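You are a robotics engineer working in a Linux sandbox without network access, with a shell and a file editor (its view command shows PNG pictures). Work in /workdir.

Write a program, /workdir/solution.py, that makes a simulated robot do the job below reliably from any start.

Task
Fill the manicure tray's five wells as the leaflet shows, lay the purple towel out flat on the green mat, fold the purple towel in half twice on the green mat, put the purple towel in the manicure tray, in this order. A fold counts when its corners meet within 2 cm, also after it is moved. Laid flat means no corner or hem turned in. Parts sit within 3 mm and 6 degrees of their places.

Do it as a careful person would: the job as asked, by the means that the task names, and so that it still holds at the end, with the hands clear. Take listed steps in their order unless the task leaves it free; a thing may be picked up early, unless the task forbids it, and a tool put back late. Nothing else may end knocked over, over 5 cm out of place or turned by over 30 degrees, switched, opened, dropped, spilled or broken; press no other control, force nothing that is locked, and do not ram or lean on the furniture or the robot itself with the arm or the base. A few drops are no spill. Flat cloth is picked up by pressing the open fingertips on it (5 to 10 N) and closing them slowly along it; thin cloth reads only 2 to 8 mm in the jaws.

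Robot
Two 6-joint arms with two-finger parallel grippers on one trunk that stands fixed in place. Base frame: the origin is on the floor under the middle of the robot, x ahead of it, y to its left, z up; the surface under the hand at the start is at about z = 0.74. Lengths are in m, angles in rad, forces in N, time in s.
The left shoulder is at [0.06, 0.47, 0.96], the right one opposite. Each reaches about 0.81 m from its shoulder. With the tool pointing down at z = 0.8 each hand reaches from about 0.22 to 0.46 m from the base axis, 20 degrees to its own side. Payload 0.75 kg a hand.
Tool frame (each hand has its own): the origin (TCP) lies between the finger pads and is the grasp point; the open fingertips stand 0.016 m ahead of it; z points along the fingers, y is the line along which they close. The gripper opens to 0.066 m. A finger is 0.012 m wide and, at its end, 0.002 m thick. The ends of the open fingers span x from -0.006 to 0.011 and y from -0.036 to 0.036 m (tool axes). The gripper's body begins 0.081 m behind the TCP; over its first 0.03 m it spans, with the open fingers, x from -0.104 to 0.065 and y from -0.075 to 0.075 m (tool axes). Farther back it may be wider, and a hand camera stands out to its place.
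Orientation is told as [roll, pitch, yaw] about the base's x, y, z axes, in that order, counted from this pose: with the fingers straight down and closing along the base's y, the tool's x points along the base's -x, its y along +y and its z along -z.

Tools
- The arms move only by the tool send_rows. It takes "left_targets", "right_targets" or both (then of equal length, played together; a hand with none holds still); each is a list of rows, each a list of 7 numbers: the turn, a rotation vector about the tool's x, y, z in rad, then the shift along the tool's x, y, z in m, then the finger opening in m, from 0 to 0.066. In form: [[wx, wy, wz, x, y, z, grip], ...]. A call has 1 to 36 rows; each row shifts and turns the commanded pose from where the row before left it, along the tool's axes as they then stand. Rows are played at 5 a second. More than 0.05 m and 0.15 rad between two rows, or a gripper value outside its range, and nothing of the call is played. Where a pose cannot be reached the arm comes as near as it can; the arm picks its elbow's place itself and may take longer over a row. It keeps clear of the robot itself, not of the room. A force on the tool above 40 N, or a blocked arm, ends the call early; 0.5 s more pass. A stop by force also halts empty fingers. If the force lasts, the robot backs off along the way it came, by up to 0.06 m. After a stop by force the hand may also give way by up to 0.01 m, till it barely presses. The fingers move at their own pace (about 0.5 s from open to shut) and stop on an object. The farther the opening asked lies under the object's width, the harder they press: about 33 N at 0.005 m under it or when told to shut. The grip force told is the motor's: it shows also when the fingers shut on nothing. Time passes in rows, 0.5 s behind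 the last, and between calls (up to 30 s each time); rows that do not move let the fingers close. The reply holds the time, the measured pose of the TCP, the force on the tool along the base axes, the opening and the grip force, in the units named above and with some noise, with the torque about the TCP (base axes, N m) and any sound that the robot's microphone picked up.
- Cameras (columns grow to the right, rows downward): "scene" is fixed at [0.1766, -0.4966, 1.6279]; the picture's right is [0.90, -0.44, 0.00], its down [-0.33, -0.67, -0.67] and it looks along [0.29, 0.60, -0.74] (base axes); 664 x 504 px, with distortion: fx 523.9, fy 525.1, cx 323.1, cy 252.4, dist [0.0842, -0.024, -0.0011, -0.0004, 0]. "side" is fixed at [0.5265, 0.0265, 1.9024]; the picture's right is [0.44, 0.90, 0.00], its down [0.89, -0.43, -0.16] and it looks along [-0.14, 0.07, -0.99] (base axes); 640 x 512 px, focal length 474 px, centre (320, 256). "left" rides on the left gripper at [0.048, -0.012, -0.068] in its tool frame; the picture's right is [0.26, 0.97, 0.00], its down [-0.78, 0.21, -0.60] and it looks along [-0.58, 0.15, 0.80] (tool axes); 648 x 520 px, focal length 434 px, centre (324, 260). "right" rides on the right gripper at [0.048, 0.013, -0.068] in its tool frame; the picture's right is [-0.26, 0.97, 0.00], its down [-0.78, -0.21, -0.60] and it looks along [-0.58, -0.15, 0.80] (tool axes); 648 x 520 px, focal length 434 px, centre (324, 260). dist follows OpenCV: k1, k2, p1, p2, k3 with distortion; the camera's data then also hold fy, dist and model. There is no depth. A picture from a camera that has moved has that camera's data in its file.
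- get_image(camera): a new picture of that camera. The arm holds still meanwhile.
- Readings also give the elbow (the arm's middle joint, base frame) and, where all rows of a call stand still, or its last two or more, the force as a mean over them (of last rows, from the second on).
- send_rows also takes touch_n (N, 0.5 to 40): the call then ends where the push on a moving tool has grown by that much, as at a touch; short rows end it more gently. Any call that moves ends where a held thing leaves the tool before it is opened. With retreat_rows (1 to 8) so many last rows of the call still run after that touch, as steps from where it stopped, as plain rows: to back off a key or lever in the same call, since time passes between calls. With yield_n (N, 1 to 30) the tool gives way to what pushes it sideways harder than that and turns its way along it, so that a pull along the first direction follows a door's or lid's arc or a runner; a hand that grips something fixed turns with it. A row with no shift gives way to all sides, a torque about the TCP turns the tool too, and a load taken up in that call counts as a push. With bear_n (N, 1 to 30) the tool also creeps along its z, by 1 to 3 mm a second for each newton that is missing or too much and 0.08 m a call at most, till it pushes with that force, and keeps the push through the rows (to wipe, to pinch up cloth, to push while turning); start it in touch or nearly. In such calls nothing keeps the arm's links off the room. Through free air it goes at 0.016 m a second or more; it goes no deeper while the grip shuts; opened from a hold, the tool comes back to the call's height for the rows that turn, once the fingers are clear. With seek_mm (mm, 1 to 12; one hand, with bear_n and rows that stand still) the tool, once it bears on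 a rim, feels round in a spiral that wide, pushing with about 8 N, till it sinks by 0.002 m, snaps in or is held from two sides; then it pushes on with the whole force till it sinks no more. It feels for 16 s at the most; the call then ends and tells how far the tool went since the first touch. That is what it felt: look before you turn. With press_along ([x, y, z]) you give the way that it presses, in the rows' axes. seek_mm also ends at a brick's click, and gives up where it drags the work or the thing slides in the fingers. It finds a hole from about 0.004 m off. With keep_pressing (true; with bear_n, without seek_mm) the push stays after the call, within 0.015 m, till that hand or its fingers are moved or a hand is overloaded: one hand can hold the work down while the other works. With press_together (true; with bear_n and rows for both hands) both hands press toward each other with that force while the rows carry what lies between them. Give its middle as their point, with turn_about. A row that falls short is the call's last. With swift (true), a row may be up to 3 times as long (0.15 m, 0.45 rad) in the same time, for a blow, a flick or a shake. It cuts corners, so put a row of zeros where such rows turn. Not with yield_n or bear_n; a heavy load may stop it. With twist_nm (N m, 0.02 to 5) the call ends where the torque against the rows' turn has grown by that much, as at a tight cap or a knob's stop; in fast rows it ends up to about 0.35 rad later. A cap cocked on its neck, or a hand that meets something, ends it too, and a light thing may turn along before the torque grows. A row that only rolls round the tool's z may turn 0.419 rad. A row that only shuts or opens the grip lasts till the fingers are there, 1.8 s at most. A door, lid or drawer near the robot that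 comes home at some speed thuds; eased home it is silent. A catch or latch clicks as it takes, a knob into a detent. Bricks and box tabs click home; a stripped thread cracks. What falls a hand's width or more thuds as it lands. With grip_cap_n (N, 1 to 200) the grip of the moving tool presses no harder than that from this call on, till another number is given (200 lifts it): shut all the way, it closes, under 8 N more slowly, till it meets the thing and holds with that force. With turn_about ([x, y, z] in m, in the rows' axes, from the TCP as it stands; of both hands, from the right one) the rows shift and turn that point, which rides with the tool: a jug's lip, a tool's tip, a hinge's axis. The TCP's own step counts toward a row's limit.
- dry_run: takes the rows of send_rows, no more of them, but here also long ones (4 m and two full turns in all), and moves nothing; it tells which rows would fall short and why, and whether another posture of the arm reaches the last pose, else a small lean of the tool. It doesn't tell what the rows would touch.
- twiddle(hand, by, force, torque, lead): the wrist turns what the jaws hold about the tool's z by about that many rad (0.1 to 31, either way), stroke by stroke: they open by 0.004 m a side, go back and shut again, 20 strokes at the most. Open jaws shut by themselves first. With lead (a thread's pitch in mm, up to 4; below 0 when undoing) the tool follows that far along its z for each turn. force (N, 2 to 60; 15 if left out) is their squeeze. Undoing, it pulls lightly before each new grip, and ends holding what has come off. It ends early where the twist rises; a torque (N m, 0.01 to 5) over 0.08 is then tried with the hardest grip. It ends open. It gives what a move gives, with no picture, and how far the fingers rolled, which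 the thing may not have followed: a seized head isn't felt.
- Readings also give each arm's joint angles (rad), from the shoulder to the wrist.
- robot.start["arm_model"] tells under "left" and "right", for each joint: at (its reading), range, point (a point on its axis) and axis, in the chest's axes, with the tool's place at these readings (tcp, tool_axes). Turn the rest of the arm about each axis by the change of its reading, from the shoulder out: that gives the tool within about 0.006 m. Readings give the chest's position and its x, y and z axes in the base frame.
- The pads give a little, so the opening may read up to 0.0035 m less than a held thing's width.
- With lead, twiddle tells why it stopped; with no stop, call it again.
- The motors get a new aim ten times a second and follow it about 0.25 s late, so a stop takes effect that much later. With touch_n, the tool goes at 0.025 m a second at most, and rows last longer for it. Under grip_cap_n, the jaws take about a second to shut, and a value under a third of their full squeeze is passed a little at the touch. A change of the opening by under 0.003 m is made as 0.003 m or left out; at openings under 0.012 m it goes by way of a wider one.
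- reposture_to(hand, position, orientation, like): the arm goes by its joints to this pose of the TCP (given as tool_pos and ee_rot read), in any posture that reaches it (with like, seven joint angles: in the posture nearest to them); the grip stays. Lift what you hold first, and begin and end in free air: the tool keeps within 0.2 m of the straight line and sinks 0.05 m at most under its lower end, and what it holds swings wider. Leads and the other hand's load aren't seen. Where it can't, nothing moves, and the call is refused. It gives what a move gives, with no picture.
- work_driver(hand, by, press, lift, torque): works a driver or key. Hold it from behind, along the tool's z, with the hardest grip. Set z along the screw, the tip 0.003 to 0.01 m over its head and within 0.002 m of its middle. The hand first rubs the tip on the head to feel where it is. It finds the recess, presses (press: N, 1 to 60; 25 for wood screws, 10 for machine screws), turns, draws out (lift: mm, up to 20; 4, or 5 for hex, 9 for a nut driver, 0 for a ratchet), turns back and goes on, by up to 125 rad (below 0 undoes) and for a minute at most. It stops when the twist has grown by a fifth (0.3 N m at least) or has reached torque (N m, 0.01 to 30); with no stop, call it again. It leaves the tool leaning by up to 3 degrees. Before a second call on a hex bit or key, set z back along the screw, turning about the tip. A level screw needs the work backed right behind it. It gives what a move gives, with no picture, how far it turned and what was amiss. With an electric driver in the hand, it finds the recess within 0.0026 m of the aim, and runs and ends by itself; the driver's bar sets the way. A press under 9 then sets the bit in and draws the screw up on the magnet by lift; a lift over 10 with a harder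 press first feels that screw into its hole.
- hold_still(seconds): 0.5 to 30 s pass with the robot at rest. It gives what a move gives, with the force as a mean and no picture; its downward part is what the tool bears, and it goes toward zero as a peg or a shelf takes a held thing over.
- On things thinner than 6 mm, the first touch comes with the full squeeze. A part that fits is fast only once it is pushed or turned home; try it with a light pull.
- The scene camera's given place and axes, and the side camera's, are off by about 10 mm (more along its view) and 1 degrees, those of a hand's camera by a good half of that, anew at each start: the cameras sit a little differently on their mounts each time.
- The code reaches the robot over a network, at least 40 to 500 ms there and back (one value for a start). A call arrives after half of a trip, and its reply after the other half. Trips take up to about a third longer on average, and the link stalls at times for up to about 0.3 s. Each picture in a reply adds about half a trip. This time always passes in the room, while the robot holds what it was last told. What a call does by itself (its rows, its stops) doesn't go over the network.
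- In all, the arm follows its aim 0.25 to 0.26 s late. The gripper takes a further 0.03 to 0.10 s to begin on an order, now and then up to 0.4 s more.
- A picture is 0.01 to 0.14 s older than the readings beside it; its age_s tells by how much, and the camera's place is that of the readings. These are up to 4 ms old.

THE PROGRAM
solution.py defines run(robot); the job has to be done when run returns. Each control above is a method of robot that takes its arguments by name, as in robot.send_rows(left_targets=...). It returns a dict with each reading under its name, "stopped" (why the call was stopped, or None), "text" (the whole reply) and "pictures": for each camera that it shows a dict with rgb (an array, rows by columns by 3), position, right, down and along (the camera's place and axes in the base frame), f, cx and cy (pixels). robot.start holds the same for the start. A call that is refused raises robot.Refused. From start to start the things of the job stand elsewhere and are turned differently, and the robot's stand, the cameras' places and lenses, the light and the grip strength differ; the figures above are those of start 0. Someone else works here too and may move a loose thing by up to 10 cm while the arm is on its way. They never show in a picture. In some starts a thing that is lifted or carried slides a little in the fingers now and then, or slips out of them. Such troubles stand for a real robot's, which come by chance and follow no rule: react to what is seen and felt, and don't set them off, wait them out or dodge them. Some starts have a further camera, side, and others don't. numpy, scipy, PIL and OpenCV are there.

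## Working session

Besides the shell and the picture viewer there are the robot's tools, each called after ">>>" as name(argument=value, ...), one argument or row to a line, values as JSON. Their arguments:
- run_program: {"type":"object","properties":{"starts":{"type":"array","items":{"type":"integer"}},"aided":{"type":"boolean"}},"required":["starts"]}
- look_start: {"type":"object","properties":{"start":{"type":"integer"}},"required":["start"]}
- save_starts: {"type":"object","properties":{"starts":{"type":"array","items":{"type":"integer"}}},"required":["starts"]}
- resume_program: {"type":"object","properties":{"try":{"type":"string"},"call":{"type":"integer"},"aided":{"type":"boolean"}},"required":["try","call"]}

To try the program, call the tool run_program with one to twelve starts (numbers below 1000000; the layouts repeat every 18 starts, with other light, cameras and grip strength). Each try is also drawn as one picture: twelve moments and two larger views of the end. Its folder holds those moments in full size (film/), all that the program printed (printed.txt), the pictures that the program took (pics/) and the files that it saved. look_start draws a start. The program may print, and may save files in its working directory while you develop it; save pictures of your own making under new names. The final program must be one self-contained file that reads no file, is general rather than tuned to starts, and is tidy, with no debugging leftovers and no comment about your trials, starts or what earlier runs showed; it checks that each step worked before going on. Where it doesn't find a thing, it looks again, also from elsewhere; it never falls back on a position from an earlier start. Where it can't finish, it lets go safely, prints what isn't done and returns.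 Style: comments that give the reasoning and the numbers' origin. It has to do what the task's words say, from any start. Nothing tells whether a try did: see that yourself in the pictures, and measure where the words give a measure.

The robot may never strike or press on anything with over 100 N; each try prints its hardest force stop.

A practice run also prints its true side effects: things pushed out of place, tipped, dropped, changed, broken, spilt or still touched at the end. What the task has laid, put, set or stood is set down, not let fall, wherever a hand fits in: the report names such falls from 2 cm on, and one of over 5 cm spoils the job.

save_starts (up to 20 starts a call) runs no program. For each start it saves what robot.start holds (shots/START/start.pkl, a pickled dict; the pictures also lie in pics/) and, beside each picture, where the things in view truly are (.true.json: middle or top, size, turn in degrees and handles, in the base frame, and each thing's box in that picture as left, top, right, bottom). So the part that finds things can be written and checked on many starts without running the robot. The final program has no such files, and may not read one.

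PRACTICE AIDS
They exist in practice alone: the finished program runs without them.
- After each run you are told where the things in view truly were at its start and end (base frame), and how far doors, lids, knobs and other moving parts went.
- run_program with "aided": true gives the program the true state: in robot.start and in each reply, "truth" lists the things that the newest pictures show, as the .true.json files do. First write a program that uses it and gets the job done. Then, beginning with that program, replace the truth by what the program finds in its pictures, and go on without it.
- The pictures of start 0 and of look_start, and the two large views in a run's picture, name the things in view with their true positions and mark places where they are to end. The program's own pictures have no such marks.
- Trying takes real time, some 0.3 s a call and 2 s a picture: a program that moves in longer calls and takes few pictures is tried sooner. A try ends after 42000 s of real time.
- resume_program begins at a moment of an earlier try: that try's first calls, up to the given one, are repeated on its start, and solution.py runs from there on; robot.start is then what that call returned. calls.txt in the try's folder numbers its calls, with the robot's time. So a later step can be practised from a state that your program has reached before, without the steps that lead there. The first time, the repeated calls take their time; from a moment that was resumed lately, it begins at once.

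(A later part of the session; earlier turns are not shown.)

```bash
cd /workdir && wc -l src/*.py && cat src/h_cloth.py
```

```text
   167 src/a_kin.py
   213 src/b_view.py
   261 src/c_calib.py
   192 src/d_rig.py
   264 src/e_parts.py
   271 src/f_bench.py
   386 src/g_filling.py
   279 src/h_cloth.py
   312 src/i_towel.py
  2345 total


# ======================================================================================
# Seeing and holding cloth
# ======================================================================================

TOWEL = np.array([0.293, 0.396])             # width and length, measured on the flat towel
LAYER = 0.006                                # the height that each loose layer of it takes up
NIP = np.array([FINGER_MIDDLE, 0.0, TIP])    # where cloth leaves the jaws, in the tool's frame
BITE = 0.03                                  # how far inside a hem the inner fingertip comes down
HELD = 0.012                                 # most of that slides out again; this much stays in the jaws


def crossing(point, way, other_point, other_way):
    return point + way * ((other_point - point) @ left_of(other_way)) / (way @ left_of(other_way))


def colour_steps(view, start, end, z, offsets):
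    """How sharply the colour changes across each of some parallel lines (NaN where a line is not seen).

    The lines lie 1 mm apart, at `offsets` to the left of start-end. The weave averages out along them.
    """
    lines = np.linspace(start, end, 16)[:, None] + offsets[:, None] * left_of(unit(end - start))
    pixels = view.project(at_height(lines, z))
    profile = np.log(sample(view.rgb, pixels) + 0.02).mean(axis=0)
    steps = np.abs(ndimage.correlate1d(profile, [-0.5, -0.5, 0, 0.5, 0.5], axis=0, mode="nearest")).max(axis=1)
    return np.where(view.shows(pixels).all(axis=0), steps, np.nan)


class Footprint:
    """The ground that the towel covers: the places that look purple in every view that shows them."""

    def __init__(self, views, z=MAT_Z + LAYER / 2):
        self.views, self.z, self.grid = views, z, Grid(*WORK_AREA, 0.002)
        masks = [ndimage.binary_fill_holes(view.paint("purple")) for view in views]
        purple = painted_share(views, masks, at_height(self.grid.xy, z), 1) > 0.8
        patches = blobs(grown(shrunk(grown(purple, 3), 4), 1), 1000)   # closes slits and drops slivers
        if not patches:
            raise Setback("the towel is not to be seen there")
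        self.mask = ndimage.binary_fill_holes(patches[0])
        self.area = self.mask.sum() * self.grid.cell ** 2
        self.middle = self.grid.xy[self.mask].mean(axis=0)
        self.outline = self.grid.points(outlines(self.mask, 1.0)[0][0])

    def rim(self):
        """Spots all round, a little outside the outline."""
        return self.grid.points(outlines(grown(self.mask, 5))[0][0][::12])

    def corners(self, reach=14):
        """The outline's pointed places as (point, direction into the cloth, angle), sharpest first."""
        ring = self.outline
        before, after = (unit(np.roll(ring, shift, axis=0) - ring) for shift in (reach, -reach))
        inward = unit(before + after)
        convex = sample(self.mask.view(np.uint8), self.grid.cells(ring + 0.008 * inward)) > 0.5
        angles = np.where(convex, np.arccos(np.clip((before * after).sum(axis=1), -1, 1)), np.pi)
        peaks = np.flatnonzero((angles == ndimage.minimum_filter1d(angles, reach + 1, mode="wrap")) & (angles < 2.7))
        return [(ring[i], inward[i], angles[i]) for i in sorted(peaks, key=angles.__getitem__)]

    def corner_near(self, corner, *ways):
        """Where two sides of the outline meet that run from about `corner` in about these directions."""
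        for _ in range(3):
            sides = []
            for way in ways:
                along, aside = (self.outline - corner) @ way, (self.outline - corner) @ left_of(way)
                # The tip itself is left out, since it may be rounded or stand up.
                near = (along > 0.018) & (along < 0.07) & (np.abs(aside) < np.minimum(0.8 * along, 0.04))
                slope, start = np.polyfit(along[near], aside[near], 1) if near.sum() > 10 else (0.0, 0.0)
                sides += [corner + start * left_of(way), way + np.clip(slope, -0.4, 0.4) * left_of(way)]
            corner = crossing(*sides)
        return corner

    def quad(self):
        """The corners of a four-sided outline, anticlockwise from the near right one."""
        box = cv2.boxPoints(cv2.minAreaRect(self.outline.astype(np.float32))).astype(float)
        box = box[np.argsort([heading(corner - box.mean(axis=0)) for corner in box])]
        return np.array([self.corner_near(box[i], unit(box[i - 1] - box[i]), unit(box[i - 3] - box[i])) for i in range(4)])

    def hem_share(self, start, end):
        """Along how much (0 to 1) of the line between two points an edge is to be seen."""
        stops, offsets = np.linspace(start, end, 15)[1:-1], np.arange(-0.02, 0.02, 0.001)
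        steps = np.array([[colour_steps(view, a, b, self.z + LAYER, offsets).max() for view in self.views]
                          for a, b in zip(stops, stops[1:])])
        # Plain cloth gives steps of 0.03, a hem 0.3 and more; a shadow's edge is in few of the views.
        return np.mean(2 * (steps > 0.1).sum(axis=1) > np.isfinite(steps).sum(axis=1))


class Hands:
    """Pinching, carrying and letting go of cloth. Places are those of the nip between the fingertips."""

    def __init__(self, bench):
        self.bench, self.rig = bench, bench.rig
        self.holding = {}   # side -> the hand's yaw less the heading of the finger that came down on the cloth
        self.blanks = {side: self.rig.look(side) for side in SHOULDER}
        for view in self.blanks.values():   # these only tell what a camera would see past the open fingers
            view.hidden[:] = False
            self.rig.hide_fingers(view, OPEN)

    def nip(self, side):
        return self.rig.aim[side].outer(NIP)

    def lean(self, side):
        """The level vector towards which, and by whose length, the fingers are swung from straight down."""
        fingers = self.rig.aim[side].R[:, 2]
        return unit(fingers[:2]) * np.arccos(np.clip(-fingers[2], -1, 1))

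    def yaw(self, side):
        """Where the hand's camera would face if the fingers were swung straight down."""
        swing = tool_axes(0.0, norm(self.lean(side)), heading(self.lean(side))) @ DOWN_POSE
        return heading(-swing.T @ self.rig.aim[side].R[:, 0])

    def pose_at(self, side, point, yaw, lean=(0.0, 0.0)):
        """The hand with its nip at a point, leaning as nearly as wanted as the arm's reach lets it."""
        way = outward(side, point)[:2]
        most = min(1.5, 0.78 + 4 * max(0.0, point[2] - MAT_Z - 0.01))   # more, and the hand's body would touch down
        for share in (1.0, 0.8, 0.6, 0.4, 0.2, 0.0):
            for extra in np.arange(0, 1.6, 0.04):
                swing = np.multiply(lean, share * np.clip(1.3 - extra, 0, 1)) + extra * way
                R = tool_axes(yaw, min(norm(swing), most), heading(swing))
                tool = Pose(point - R @ NIP, R)
                if self.bench.allows(side, tool, 0.01):
                    # A lean that is merely wished for must not straighten the wrist or come near anything.
                    q = joints_for(side, tool)
                    if not share or (q[4] * np.cos(q[3]) > 0.3 and self.bench.gap(arm_points(side, tool), ground=False) > 0.015):
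                        return tool
                    break
        raise Setback("the towel would have to go beyond the arm's reach")

    # ---- taking hold ----

    @staticmethod
    def astride(toe, across, R, opening, roll):
        """The tool with its outer fingertip at `toe`, rolled so that the inner one is the higher."""
        R = turn(-roll * at_height(left_of(across), 0.0)) @ R
        return Pose(toe + R[:, 1] * np.sign(R[:2, 1] @ across) * opening / 2 - R @ NIP, R)

    def pinch_plan(self, side, edge, inward, layers=1, slack=0.5, ending=None):
        """(cost, opening, pose with open jaws, pose with shut jaws) for pinching an edge of the cloth.

        The jaws close along `inward`, or up to `slack` radians off it. The inner fingertip pins the
        cloth and stays put; the outer one slides along the ground and turns the hem up. `ending` is
        the heading that the inner finger is to get later, for which the wrist must have room.
        """
        bite, margin = BITE + 0.005 * (layers - 1), 0.006 + 0.002 * layers
        opening = bite + margin
        roll = 0.004 * (layers - 1) / opening   # pressed layers are 4 mm thick
        best = (np.inf, None, None, None)
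        for off in sorted(np.linspace(-slack, slack, 1 + 2 * int(np.ceil(slack / 0.13))), key=abs):
            across = towards(heading(inward) + off)
            pin = edge + inward * bite
            level = self.bench.ground([pin, pin - across * opening])[:, 2].max()
            bearing = heading(outward(side, pin)) - (0 if ending is None else wrap(ending - heading(inward)) / 2)
            yaw = bearing + wrap(heading(across) + np.pi / 2 - bearing, np.pi)
            for lean in np.arange(0, 0.8, 0.06) * np.sign(towards(yaw) @ outward(side, pin)[:2]):
                cost = abs(off) + 0.6 * lean ** 2
                if cost >= best[0]:
                    break
                R = tool_axes(yaw, lean, yaw)
                wide = self.astride(at_height(pin - across * opening, level), across, R, opening, roll)
                shut = self.astride(at_height(pin, level), across, R, 0.0, 1.5 * roll)
                if (all(self.bench.allows(side, tool, 0.008) for tool in (wide, shut))
                        and self.bench.room(side, wide, opening, ["tray"], touching=True) > 0.004):
                    best = (cost, opening, wide, shut)
        return best

    def pinch(self, plans):
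        """Carry out a pinch plan with each named hand, and lift the cloth a little."""
        rig = self.rig
        if any(plan[0] == np.inf for plan in plans.values()):
            raise Setback("that part of the towel is out of reach")
        _, openings, wide, shut = (dict(zip(plans, part)) for part in zip(*plans.values()))
        idle = {side: self.bench.hub(side) for side in SHOULDER.keys() - plans.keys() - self.holding.keys()}
        if idle:
            self.bench.travel(idle)
        self.bench.travel({side: tool.shifted(UP * 0.09) for side, tool in wide.items()}, TABLE_Z + 0.16, grips=openings)
        rig.creep({side: tool.shifted(UP * 0.03) for side, tool in wide.items()}, [0.5, 1.0])
        # The arm gives with the square of its reach; so much too deep presses with about 7 N.
        press = {side: -UP * (0.001 + 0.025 * norm((tool.p - SHOULDER[side])[:2]) ** 2) for side, tool in wide.items()}
        rig.follow({side: [wide[side].shifted(press[side])] for side in plans}, 0.008)
        self.spy("down", plans)
        rig.follow({side: [shut[side].shifted(press[side])] for side in plans}, 0.002,
                   grips={side: 0.0 for side in plans}, rest=3, grip_cap_n=200)
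        self.holding.update({side: wrap(self.yaw(side) - heading(shut[side].outer(NIP) - wide[side].outer(NIP)))
                             for side in plans})
        self.spy("shut", plans)
        for side in plans:
            rig.trim[side][:] = 0
        rig.follow({side: [shut[side].shifted(UP * 0.045)] for side in plans}, 0.012)
        self.spy("up", plans)
        self.check_hold()

    def check_hold(self):
        # One layer reads 2.4 mm or more, empty jaws under 0.5 mm.
        if any(self.rig.width(side) < 0.0012 for side in self.holding):
            raise Setback("the towel is not in the fingers")

    def spy(self, tag, sides):
        pass

    # ---- carrying ----

    def carry(self, paths, faces=None, leans=None, step=0.025, rest=0):
        """Take the nips through their lists of points.

        On the way each hand swings evenly to its lean, and turns until the finger that came
        down on the cloth is on the side that `faces` gives as a heading.
        """
        poses = {}
        for side, path in paths.items():
            line = np.vstack([self.nip(side), path])
            shares = np.linspace(0, 1, 1 + len(path) * max(1, 8 // len(path)))[1:]
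            points = np.array([np.interp(shares, np.linspace(0, 1, len(line)), axis) for axis in line.T]).T
            # Counted from the arm's own direction, the yaw never passes through the wrist's stop.
            first = last = wrap(self.yaw(side) - heading(outward(side, line[0])))
            if faces:
                last += wrap(faces[side] + self.holding[side] - heading(outward(side, line[-1])) - first)
            last = np.clip(last, -2.7, 2.7)
            lean, new_lean = self.lean(side), leans[side] if leans else 0.0
            poses[side] = [self.pose_at(side, point, heading(outward(side, point)) + first + share * (last - first),
                                        lean + share * (new_lean - lean)) for point, share in zip(points, shares)]
        self.rig.follow(poses, step, rest=rest)
        self.check_hold()

    def settle(self, points):
        """Bring the nips the last few centimetres to their points, as exactly as may be."""
        for side in points:
            self.rig.retrim(side)
        self.rig.creep({side: self.pose_at(side, point, self.yaw(side), self.lean(side)) for side, point in points.items()},
                       [0.6, 1.0], 0.01)
        self.spy("laid", points)

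    def let_go(self, backs):
        """Open the named hands and draw each away along its level direction, then up."""
        rig = self.rig
        rig.set_jaws({side: [min(OPEN, max(0.0, rig.width(side)) + 0.018)] for side in backs})
        for side in backs:
            self.holding.pop(side, None)
            rig.trim[side][5] = max(rig.trim[side][5], 0.0) + 0.008   # friction now works the other way
        self.spy("open", backs)
        rig.follow({side: [rig.aim[side].shifted(at_height(0.025 * back, z)) for z in (0.025, 0.09)]
                    for side, back in backs.items()}, 0.015)
        rig.set_jaws({side: [OPEN] for side in backs})

    # ---- looking ----

    def glance(self, spots, views, distance):
        """One more registered view by each free hand, from where it best shows the spots least seen so far."""
        bench, spots = self.bench, at_height(spots, MAT_Z)
        need = 0.2 ** sum((view.shows(view.project(spots)) for view in views), np.zeros(len(spots)))
        free = [side for side in SHOULDER if side not in self.holding]
        free.sort(key=lambda side: norm(spots.mean(axis=0) - SHOULDER[side]))
        goals, lookers = {}, []
        for side in free:
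            other = goals.get(OTHER[side], None if OTHER[side] in free else self.rig.aim[OTHER[side]])
            posts = (tool for tool in self._posts(side, spots, need / need.sum(), distance, views)
                     if other is None or bench.apart(side, tool, other) > 0.07)
            goals[side] = next(posts, None)
            lookers += [side] * bool(goals[side])
            goals[side] = goals[side] or bench.hub(side)
        bench.travel(goals, rest=1)
        fresh = [self.rig.look(side) for side in lookers]
        if fresh:
            bench.register(fresh)
        return fresh

    def _posts(self, side, spots, weights, distance, views):
        """Poses to look from, best first: steep, near, clear of the fingers, and soon got to."""
        blank, middle, posts = self.blanks[side], (spots.mean(axis=0) + weights @ spots) / 2, []
        for yaw in heading(outward(side, middle)) + np.arange(-2.5, 2.6, 0.5):
            for lean, more in ((-0.2, 0.0), (0.15, 0.08), (0.45, 0.0), (0.5, 0.15)):
                tool = self.bench.viewpoint(side, middle, yaw, distance + more, lean)
                if tool is None or tool.p[1] * MIRROR[side] > -0.02:   # each hand keeps to its own side
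                    continue
                camera = tool @ self.rig.cal.mount[side]
                if all(norm(camera.p - view.pose.p) > 0.25 * distance for view in views):
                    pixels, rays = blank.project(spots, camera), camera.p - spots
                    clear = np.all([blank.shows(pixels + [margin, 10], 20) for margin in (-15, 15)], axis=0)
                    worth = weights @ (clear * unit(rays)[:, 2] * np.sqrt(distance / norm(rays)))
                    posts.append((worth - 0.04 * norm(self.rig.aim[side].twist_to(tool)[:3]), tool))
        return [tool for _, tool in sorted(posts, key=lambda post: -post[0])]
```

```bash
cd /workdir && cat src/i_towel.py
```

```text
# ======================================================================================
# Steps 2 to 4: the towel
# ======================================================================================

INWARD = {side: np.array([0.0, MIRROR[side]]) for side in SHOULDER}   # from each hand towards the other


def round_about(point, radius):
    return point[:2] + radius * circle(12)


class Towel:
    """Lays the towel out, folds it twice and puts it in the tray."""

    def __init__(self, bench):
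        self.bench, self.rig, self.hands = bench, bench.rig, Hands(bench)
        self.last_seen = bench.mat.p if bench.heap is None else bench.heap.data.mean(axis=0)
        bench.heap = None

    def run(self):
        for _ in range(ATTEMPTS):
            try:
                strip = self.fold_lengthwise(self.lay_flat())
                self.stow(self.fold_across(strip))
                return
            except Setback as setback:
                print(f"towel: {setback}")
                self.put_down()
        raise Failure("the towel could not be folded and put in the tray")

    def put_down(self):
        """Lower whatever is held to the mat and let go of it."""
        hands = self.hands
        empty = [side for side in SHOULDER if side not in hands.holding or self.rig.width(side) < 0.0012]
        if empty:
            hands.let_go({side: np.zeros(2) for side in empty})
            self.bench.travel({side: self.bench.hub(side) for side in empty})
        if hands.holding:
            nips = {side: hands.nip(side) for side in hands.holding}
            middle = np.mean(list(nips.values()), axis=0)
            self.last_seen = np.array([self.bench.mat.p[0] - 0.04, 0.03, middle[2]])
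            spots = {side: self.last_seen + 0.9 * (nip - middle) for side, nip in nips.items()}
            hands.carry({side: [spot, at_height(spot, MAT_Z + 0.04)] for side, spot in spots.items()})
            hands.let_go({side: np.zeros(2) for side in spots})

    def see(self, spots, distance=0.4, z=MAT_Z + LAYER / 2):
        """The towel's footprint, looked for among the spots first, with all its rim seen twice if may be."""
        views = []
        for _ in range(4):
            views += self.hands.glance(spots, views, distance)
            try:
                shape = Footprint(views, z)
            except Setback:
                views = self.bench.sweep()
                shape = Footprint(views, z)
            spots = shape.rim()
            if np.min(sum(view.shows(view.project(at_height(spots, z))) for view in views)) >= 2:
                break
        self.last_seen = shape.middle
        return shape

    def see_end(self, point, radius):
        """The footprint round a point where the towel lies while a hand holds up the rest of it."""
        views = []
        for _ in range(2):
            views += self.hands.glance(round_about(point, radius), views, 0.28)
        return Footprint(views)

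    # ---- laying out ----

    def lay_flat(self):
        """Drape the towel by a long hem until it is seen to lie flat on the mat. Returns its corners."""
        shape, drapes = self.see(round_about(self.last_seen, 0.17)), 0
        for _ in range(8):
            if self.lies_flat(shape):
                return shape.quad()
            hem = self.free_hem(shape) if shape.area > 0.7 * TOWEL.prod() and drapes < 3 else None
            if hem is None:
                shape, drapes = self.open_out(shape), 0
                hem = self.free_hem(shape)
            if hem is not None:
                shape, drapes = self.spread(*hem), drapes + 1
        raise Setback("it would not lie flat")

    def lies_flat(self, shape):
        """A turned-in hem makes a side short, and a turned-in corner leaves the place bare where the hems meet."""
        corners = shape.quad()
        sides = norm(corners - np.roll(corners, -1, axis=0))
        return (shape.area > 0.96 * TOWEL.prod() and np.all(np.abs(sides - np.tile(TOWEL, 2)) < 0.012)
                and cdist(corners, shape.outline).min(axis=1).max() < 0.012
                and np.all(np.abs(self.bench.mat.inner(at_height(corners, 0.0))[:, :2]) < LANDMARKS["mat"][:2] / 2)
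                and all(plan[0] < np.inf for plan in self.far_corner_plans(corners).values()))

    def free_hem(self, shape):
        """(pinch plans, span, face) for the best long hem that lies free from corner to corner, or None."""
        best = (np.inf, None)
        for right, left in itertools.permutations([corner for corner in shape.corners() if corner[2] < 2.4], 2):
            length = norm(left[0] - right[0])
            if left[0][1] - right[0][1] < 0.12 or not TOWEL[1] - 0.07 < length < TOWEL[1] + 0.025:
                continue
            share = shape.hem_share(right[0], left[0])
            # Lifted by this hem, the side that is up now faces the way in which the cloth lies from it.
            face = 0.0 if (shape.middle - right[0]) @ left_of(left[0] - right[0]) < 0 else np.pi
            # The far edge of a towel that lies double is a fold and no hem.
            if share > 0.6 and (face == 0 or shape.area > 0.7 * TOWEL.prod()):
                plans = {side: self.hands.pinch_plan(side, *corner[:2], slack=0.7, ending=face)
                         for side, corner in (("left", left), ("right", right))}
                cost = (0.3 * sum(plan[0] for plan in plans.values()) - 2 * share + 20 * abs(length - TOWEL[1])
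                        + max(left[2], 1.9) + max(right[2], 1.9) + 0.1 * face)
                if cost < best[0]:
                    best = (cost, (plans, min(length, TOWEL[1]) - 0.024, face))
        return best[1]

    def spread(self, plans, span, face):
        """Lift the towel by the ends of a long hem and drape it over the mat."""
        mat = self.bench.mat.p
        far = min(mat[0] + TOWEL[0] / 2, 0.685)   # the right arm reaches no corner beyond that
        middle = np.array([far - TOWEL[0] / 2, mat[1] - 0.01])
        self.hands.pinch(plans)
        self.drape(span, TOWEL[0] - HELD, [far - 0.022, middle[1]], {side: face for side in SHOULDER})
        self.hands.let_go({side: unit([1.0, 0.0] - 0.5 * INWARD[side]) for side in SHOULDER})
        return self.see(middle + 0.75 * TOWEL * circle(4), 0.45)

    def drape(self, span, drop, end, faces):
        """Hang the cloth, `drop` long, between the hands and draw it over the table's front edge up to `end`.

        The edge strokes it smooth, and its free parts trail towards the robot.
        """
        def carry(*stops, **options):
            self.hands.carry({side: [at_height([x, end[1]] - INWARD[side] * (span - slack) / 2, MAT_Z + z)
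                                     for x, z, slack in stops] for side in SHOULDER},
                             faces, {side: 0.55 * INWARD[side] for side in SHOULDER}, **options)

        front = self.bench.mat.p[0] + TABLE_FRONT
        before = max(front - 0.03, 0.23)   # nearer, and it would touch the robot's plinth
        slack = max(0.02, span - norm(self.hands.nip("left") - self.hands.nip("right")))
        carry((front + 0.15, 0.2, slack), (front + 0.13, drop + 0.07, 0.02))
        carry((before, drop + 0.05, 0.0), rest=2)
        self.hands.spy("stretched", SHOULDER)
        shares = np.array([0.2, 0.4, 0.6, 0.75, 0.88])
        radii = drop - 0.05 + shares * (end[0] - front - drop + 0.05)
        carry((before, drop - 0.05, 0.0), *zip(front + radii * np.sin(shares * np.pi / 2), radii * np.cos(shares * np.pi / 2),
                                               0 * shares), (end[0], 0.02, 0.0), step=0.018)
        self.hands.spy("draped", SHOULDER)

    def open_out(self, shape):
        """Turn a heap into two overlapping triangles, the upper one with a free long hem.

        However the towel is held, its lowest point is a corner; and held by a corner, its
        lowest point is the opposite one. Draped by those two, it folds along its diagonal.
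        """
        hands = self.hands
        grips = [(side, hands.pinch_plan(side, point, inward, 2, slack=1.2), angle)
                 for point, inward, angle in shape.corners() for side in SHOULDER]
        if not grips:
            raise Setback("no place to take hold of it was found")
        side, plan, _ = min(grips, key=lambda grip: grip[1][0] + abs(grip[2] - 1.6) + np.random.uniform(0, 0.3))
        hands.pinch({side: plan})
        for _ in range(5):
            length = self.hang(side)
            self.take_lowest_corner(side, length)
            if length > norm(TOWEL) - 0.05:
                break
            hands.carry({side: [at_height(hands.nip(side)[:2] - 0.25 * length * INWARD[side], MAT_Z + 0.04)]},
                        leans={side: 0.5 * INWARD[side]})
            hands.let_go({side: -INWARD[side]})
            side = OTHER[side]
        else:
            raise Setback("it would not hang by one corner")
        drop = TOWEL.prod() / norm(TOWEL)
        end = np.array([self.bench.mat.p[0] + 0.06, 0.04])
        self.drape(length - HELD - 0.025, drop, end, self.facing_each_other())
        hands.let_go({side: -INWARD[side] for side in SHOULDER})
        return self.see(end + [[0, -0.25], [0, 0.25], [-drop, -0.1], [-drop, 0.1]], 0.45)

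    def facing_each_other(self):
        """Faces that put a finger of each holding hand, whichever needs less of the wrist, towards the other hand."""
        return {side: -np.copysign(np.pi / 2, offset) for side, offset in self.hands.holding.items()}

    def hang(self, side):
        """Let the towel hang free from one hand, and see with the other how far down it reaches."""
        hands, bench, other = self.hands, self.bench, OTHER[side]
        top = at_height([bench.mat.p[0] - 0.11, 0] - 0.03 * INWARD[side], MAT_Z + norm(TOWEL) + 0.05)
        bench.travel({other: bench.hub(other)})
        hands.carry({side: [at_height(0.7 * hands.nip(side) + 0.3 * top, MAT_Z + 0.26), top]}, self.facing_each_other(),
                    step=0.03)
        views = []
        for x, y in ((0.27, 0.36), (0.5, 0.3)):
            post = np.array([x, y * MIRROR[side], TRAVEL_Z])
            bench.travel({other: hands.pose_at(other, post, heading(top - post), 0.55 * unit((top - post)[:2]))}, rest=1)
            views.append(self.rig.look(other))
        views += bench.fixed_views()
        column = Grid(top - 0.14, top + 0.14, 0.008).xy.reshape(-1, 2)
        points = np.vstack([at_height(column, z) for z in np.arange(MAT_Z + 0.01, top[2] - 0.15, 0.008)])
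        points = points[painted_share(views, [view.paint("purple") for view in views], points) > 0.9]
        if not len(points):
            raise Setback("it is not seen to hang from the hand")
        # The very tip is too thin and dark to show.
        return min(self.rig.tool(side).outer(NIP)[2] - points[:, 2].min() + 0.015, norm(TOWEL) - HELD)

    def take_lowest_corner(self, side, length):
        """Trail the hanging towel so that its lowest corner comes to lie flat, and pinch that with the other hand."""
        hands, way = self.hands, INWARD[side]
        spot = np.array([self.bench.mat.p[0] - 0.11, 0.0])
        stops = ((0.09, length), (-0.03, length - 0.05), (-0.12, length - 0.11), (-0.45 * length, 0.55 * length))
        hands.carry({side: [at_height(spot + y * way, MAT_Z + z) for y, z in stops]}, self.facing_each_other(),
                    {side: 0.4 * way}, step=0.022)
        corners = [corner for corner in self.see_end(spot, 0.1).corners() if norm(corner[0] - spot) < 0.2]
        if not corners:
            raise Setback("its lowest corner is not to be seen")
        point, inward, _ = max(corners, key=lambda corner: norm(corner[0] - hands.nip(side)[:2]) - 0.03 * max(corner[2], 1.8))
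        hands.pinch({OTHER[side]: hands.pinch_plan(OTHER[side], point, inward, slack=1.2)})

    # ---- folding ----

    def far_corner_plans(self, corners):
        near_right, far_right, far_left, near_left = corners
        away = unit(far_right + far_left - near_right - near_left)
        return {side: self.hands.pinch_plan(side, corner, unit(MIRROR[side] * left_of(away) - away),
                                            ending=heading(-MIRROR[side] * left_of(away) - away))
                for side, corner in (("left", far_left), ("right", far_right))}

    def fold_lengthwise(self, corners):
        """Bring the far corners onto the near ones. Returns the corners of the strip."""
        hands = self.hands
        near_right, far_right, far_left, near_left = corners
        away = unit(far_right + far_left - near_right - near_left)
        inward = {side: unit(away + MIRROR[side] * left_of(away)) for side in SHOULDER}
        ends = {side: at_height(corner + (HELD + 0.003) * inward[side] - 0.004 * left_of(away), MAT_Z + 0.016)
                for side, corner in (("left", near_left), ("right", near_right))}
        hands.pinch(self.far_corner_plans(corners))
        # The arch stays inside the half circle round the fold, so that the lower half is not dragged.
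        arch = ((0.2, 0.09), (0.45, 0.125), (0.7, 0.1), (0.86, 0.06))
        hands.carry({side: [at_height(hands.nip(side) + share * (end - hands.nip(side)), MAT_Z + z) for share, z in arch]
                     for side, end in ends.items()}, {side: heading(-inward[side]) for side in ends},
                    {side: 0.6 * inward[side] for side in ends}, step=0.015)
        hands.settle(ends)
        hands.let_go({side: -inward[side] for side in ends})
        strip = self.see([near_right, (near_right + far_right) / 2, (near_left + far_left) / 2, near_left], 0.36, MAT_Z + LAYER).quad()
        self.inspect({"right": (strip[0], inward["right"]), "left": (strip[3], inward["left"])}, MAT_Z + 2 * LAYER)
        return strip

    def inspect(self, corners, z):
        views = {side: [] for side in corners}
        for offset in (-0.7, 0.0, 0.7):
            goals = {}
            for side, (point, inward) in corners.items():
                posts = (self.bench.viewpoint(side, at_height(point, z), heading(inward) + offset, distance) for distance in (0.17, 0.2, 0.25))
                goals[side] = next(filter(None, posts), self.bench.hub(side))
            self.bench.travel(goals, MAT_Z + 0.1, rest=1)
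            for side in corners:
                views[side].append(self.rig.look(side))
        self.bench.register(sum(views.values(), []))
        return views

    def fold_across(self, corners):
        """Bring the strip's left end onto its right one. Returns the corners of the packet."""
        hands, side = self.hands, "left"
        near_right, far_right, far_left, near_left = corners
        along = unit(near_left + far_left - near_right - far_right)
        start, end = (near_left + far_left) / 2, (near_right + far_right) / 2
        hands.pinch({side: hands.pinch_plan(side, start, -along, 2, slack=0.15)})
        # The left arm does not reach the right end where it lies. Lifting the strip draws that end
        # in, by the height less the 7 cm that the sagging cloth takes up.
        draw = max(self.bench.mat.p[1] - 0.08, 0.05) - end[1]
        end = end + draw * along
        faces = {side: heading(-along)}
        hands.carry({side: [at_height(start - 0.02 * along, MAT_Z + 0.1), at_height(start + 0.01 * along, MAT_Z + 0.08 + draw),
                            at_height(end + 0.17 * along, MAT_Z + 0.18), at_height(end + 0.12 * along, MAT_Z + 0.15)]},
                    faces, step=0.015)
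        hands.spy("high", [side])
        shape = self.see_end(end, 0.1)
        self.bench.travel({OTHER[side]: self.bench.hub(OTHER[side])})
        end += along * np.percentile((shape.outline[norm(shape.outline - end) < 0.07] - end) @ along, 30)
        away = -left_of(along)
        near, far = (shape.corner_near(end + sign * away * TOWEL[0] / 4, along, -sign * away) for sign in (-1, 1))
        away = unit(away + unit(far - near))
        along = left_of(away)
        end = near + away * norm(start - near_left) + (HELD + 0.002) * along
        hands.carry({side: [at_height(end + 0.075 * along, MAT_Z + 0.115), at_height(end + 0.035 * along, MAT_Z + 0.07)]},
                    {side: heading(-along)}, {side: 0.3 * along}, step=0.015)
        hands.settle({side: at_height(end, MAT_Z + 0.026)})
        hands.let_go({side: -along})
        packet = self.see([near, far, far + 0.2 * along, near + 0.2 * along], 0.28, MAT_Z + 2 * LAYER).quad()
        self.bench.travel({"left": self.bench.hub("left")})
        self.inspect({"right": (packet[0], unit(away + along))}, MAT_Z + 4 * LAYER)
        return packet

    # ---- putting away ----

    def stow(self, corners):
        """Lift the packet by its open end and lay it, same side up, in the tray's compartment."""
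        hands, bench, side = self.hands, self.bench, "left"
        near_right, far_right, far_left, near_left = corners
        along, edge = unit(near_left + far_left - near_right - far_right), (near_right + far_right) / 2
        hands.pinch({side: hands.pinch_plan(side, edge, along, 4, slack=0.3)})
        hands.carry({side: [at_height(edge + y * along, MAT_Z + z) for y, z in ((0.08, 0.12), (0.15, 0.19), (0.16, 0.34))]},
                    {side: heading(along)}, step=0.018)
        hands.spy("high", [side])
        middle = bench.tray.outer(at_height(np.mean(COMPARTMENT, axis=0), 0.0))[:2]
        along = bench.tray.R[:2, 1] * np.sign(bench.tray.R[:2, 1].sum())
        faces = {side: heading(along)}
        hands.carry({side: [at_height(middle + 0.085 * along, MAT_Z + 0.34)]}, faces, step=0.02, rest=3)
        stops = ((0.085, 0.2), (0.05, 0.175), (-0.01, 0.13), (-0.055, 0.08))
        hands.carry({side: [at_height(middle + y * along, MAT_Z + z) for y, z in stops]}, faces, {side: 0.3 * along}, step=0.012)
        hands.settle({side: at_height(middle - 0.08 * along, MAT_Z + 0.022)})
        hands.let_go({side: -0.5 * along})
        packet = self.see(round_about(middle, 0.12), 0.28, MAT_Z + 0.015).quad()
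        inward = unit(along - left_of(along))
        self.inspect({side: (packet[np.argmin(packet @ inward)], inward)}, MAT_Z + 0.027)
```

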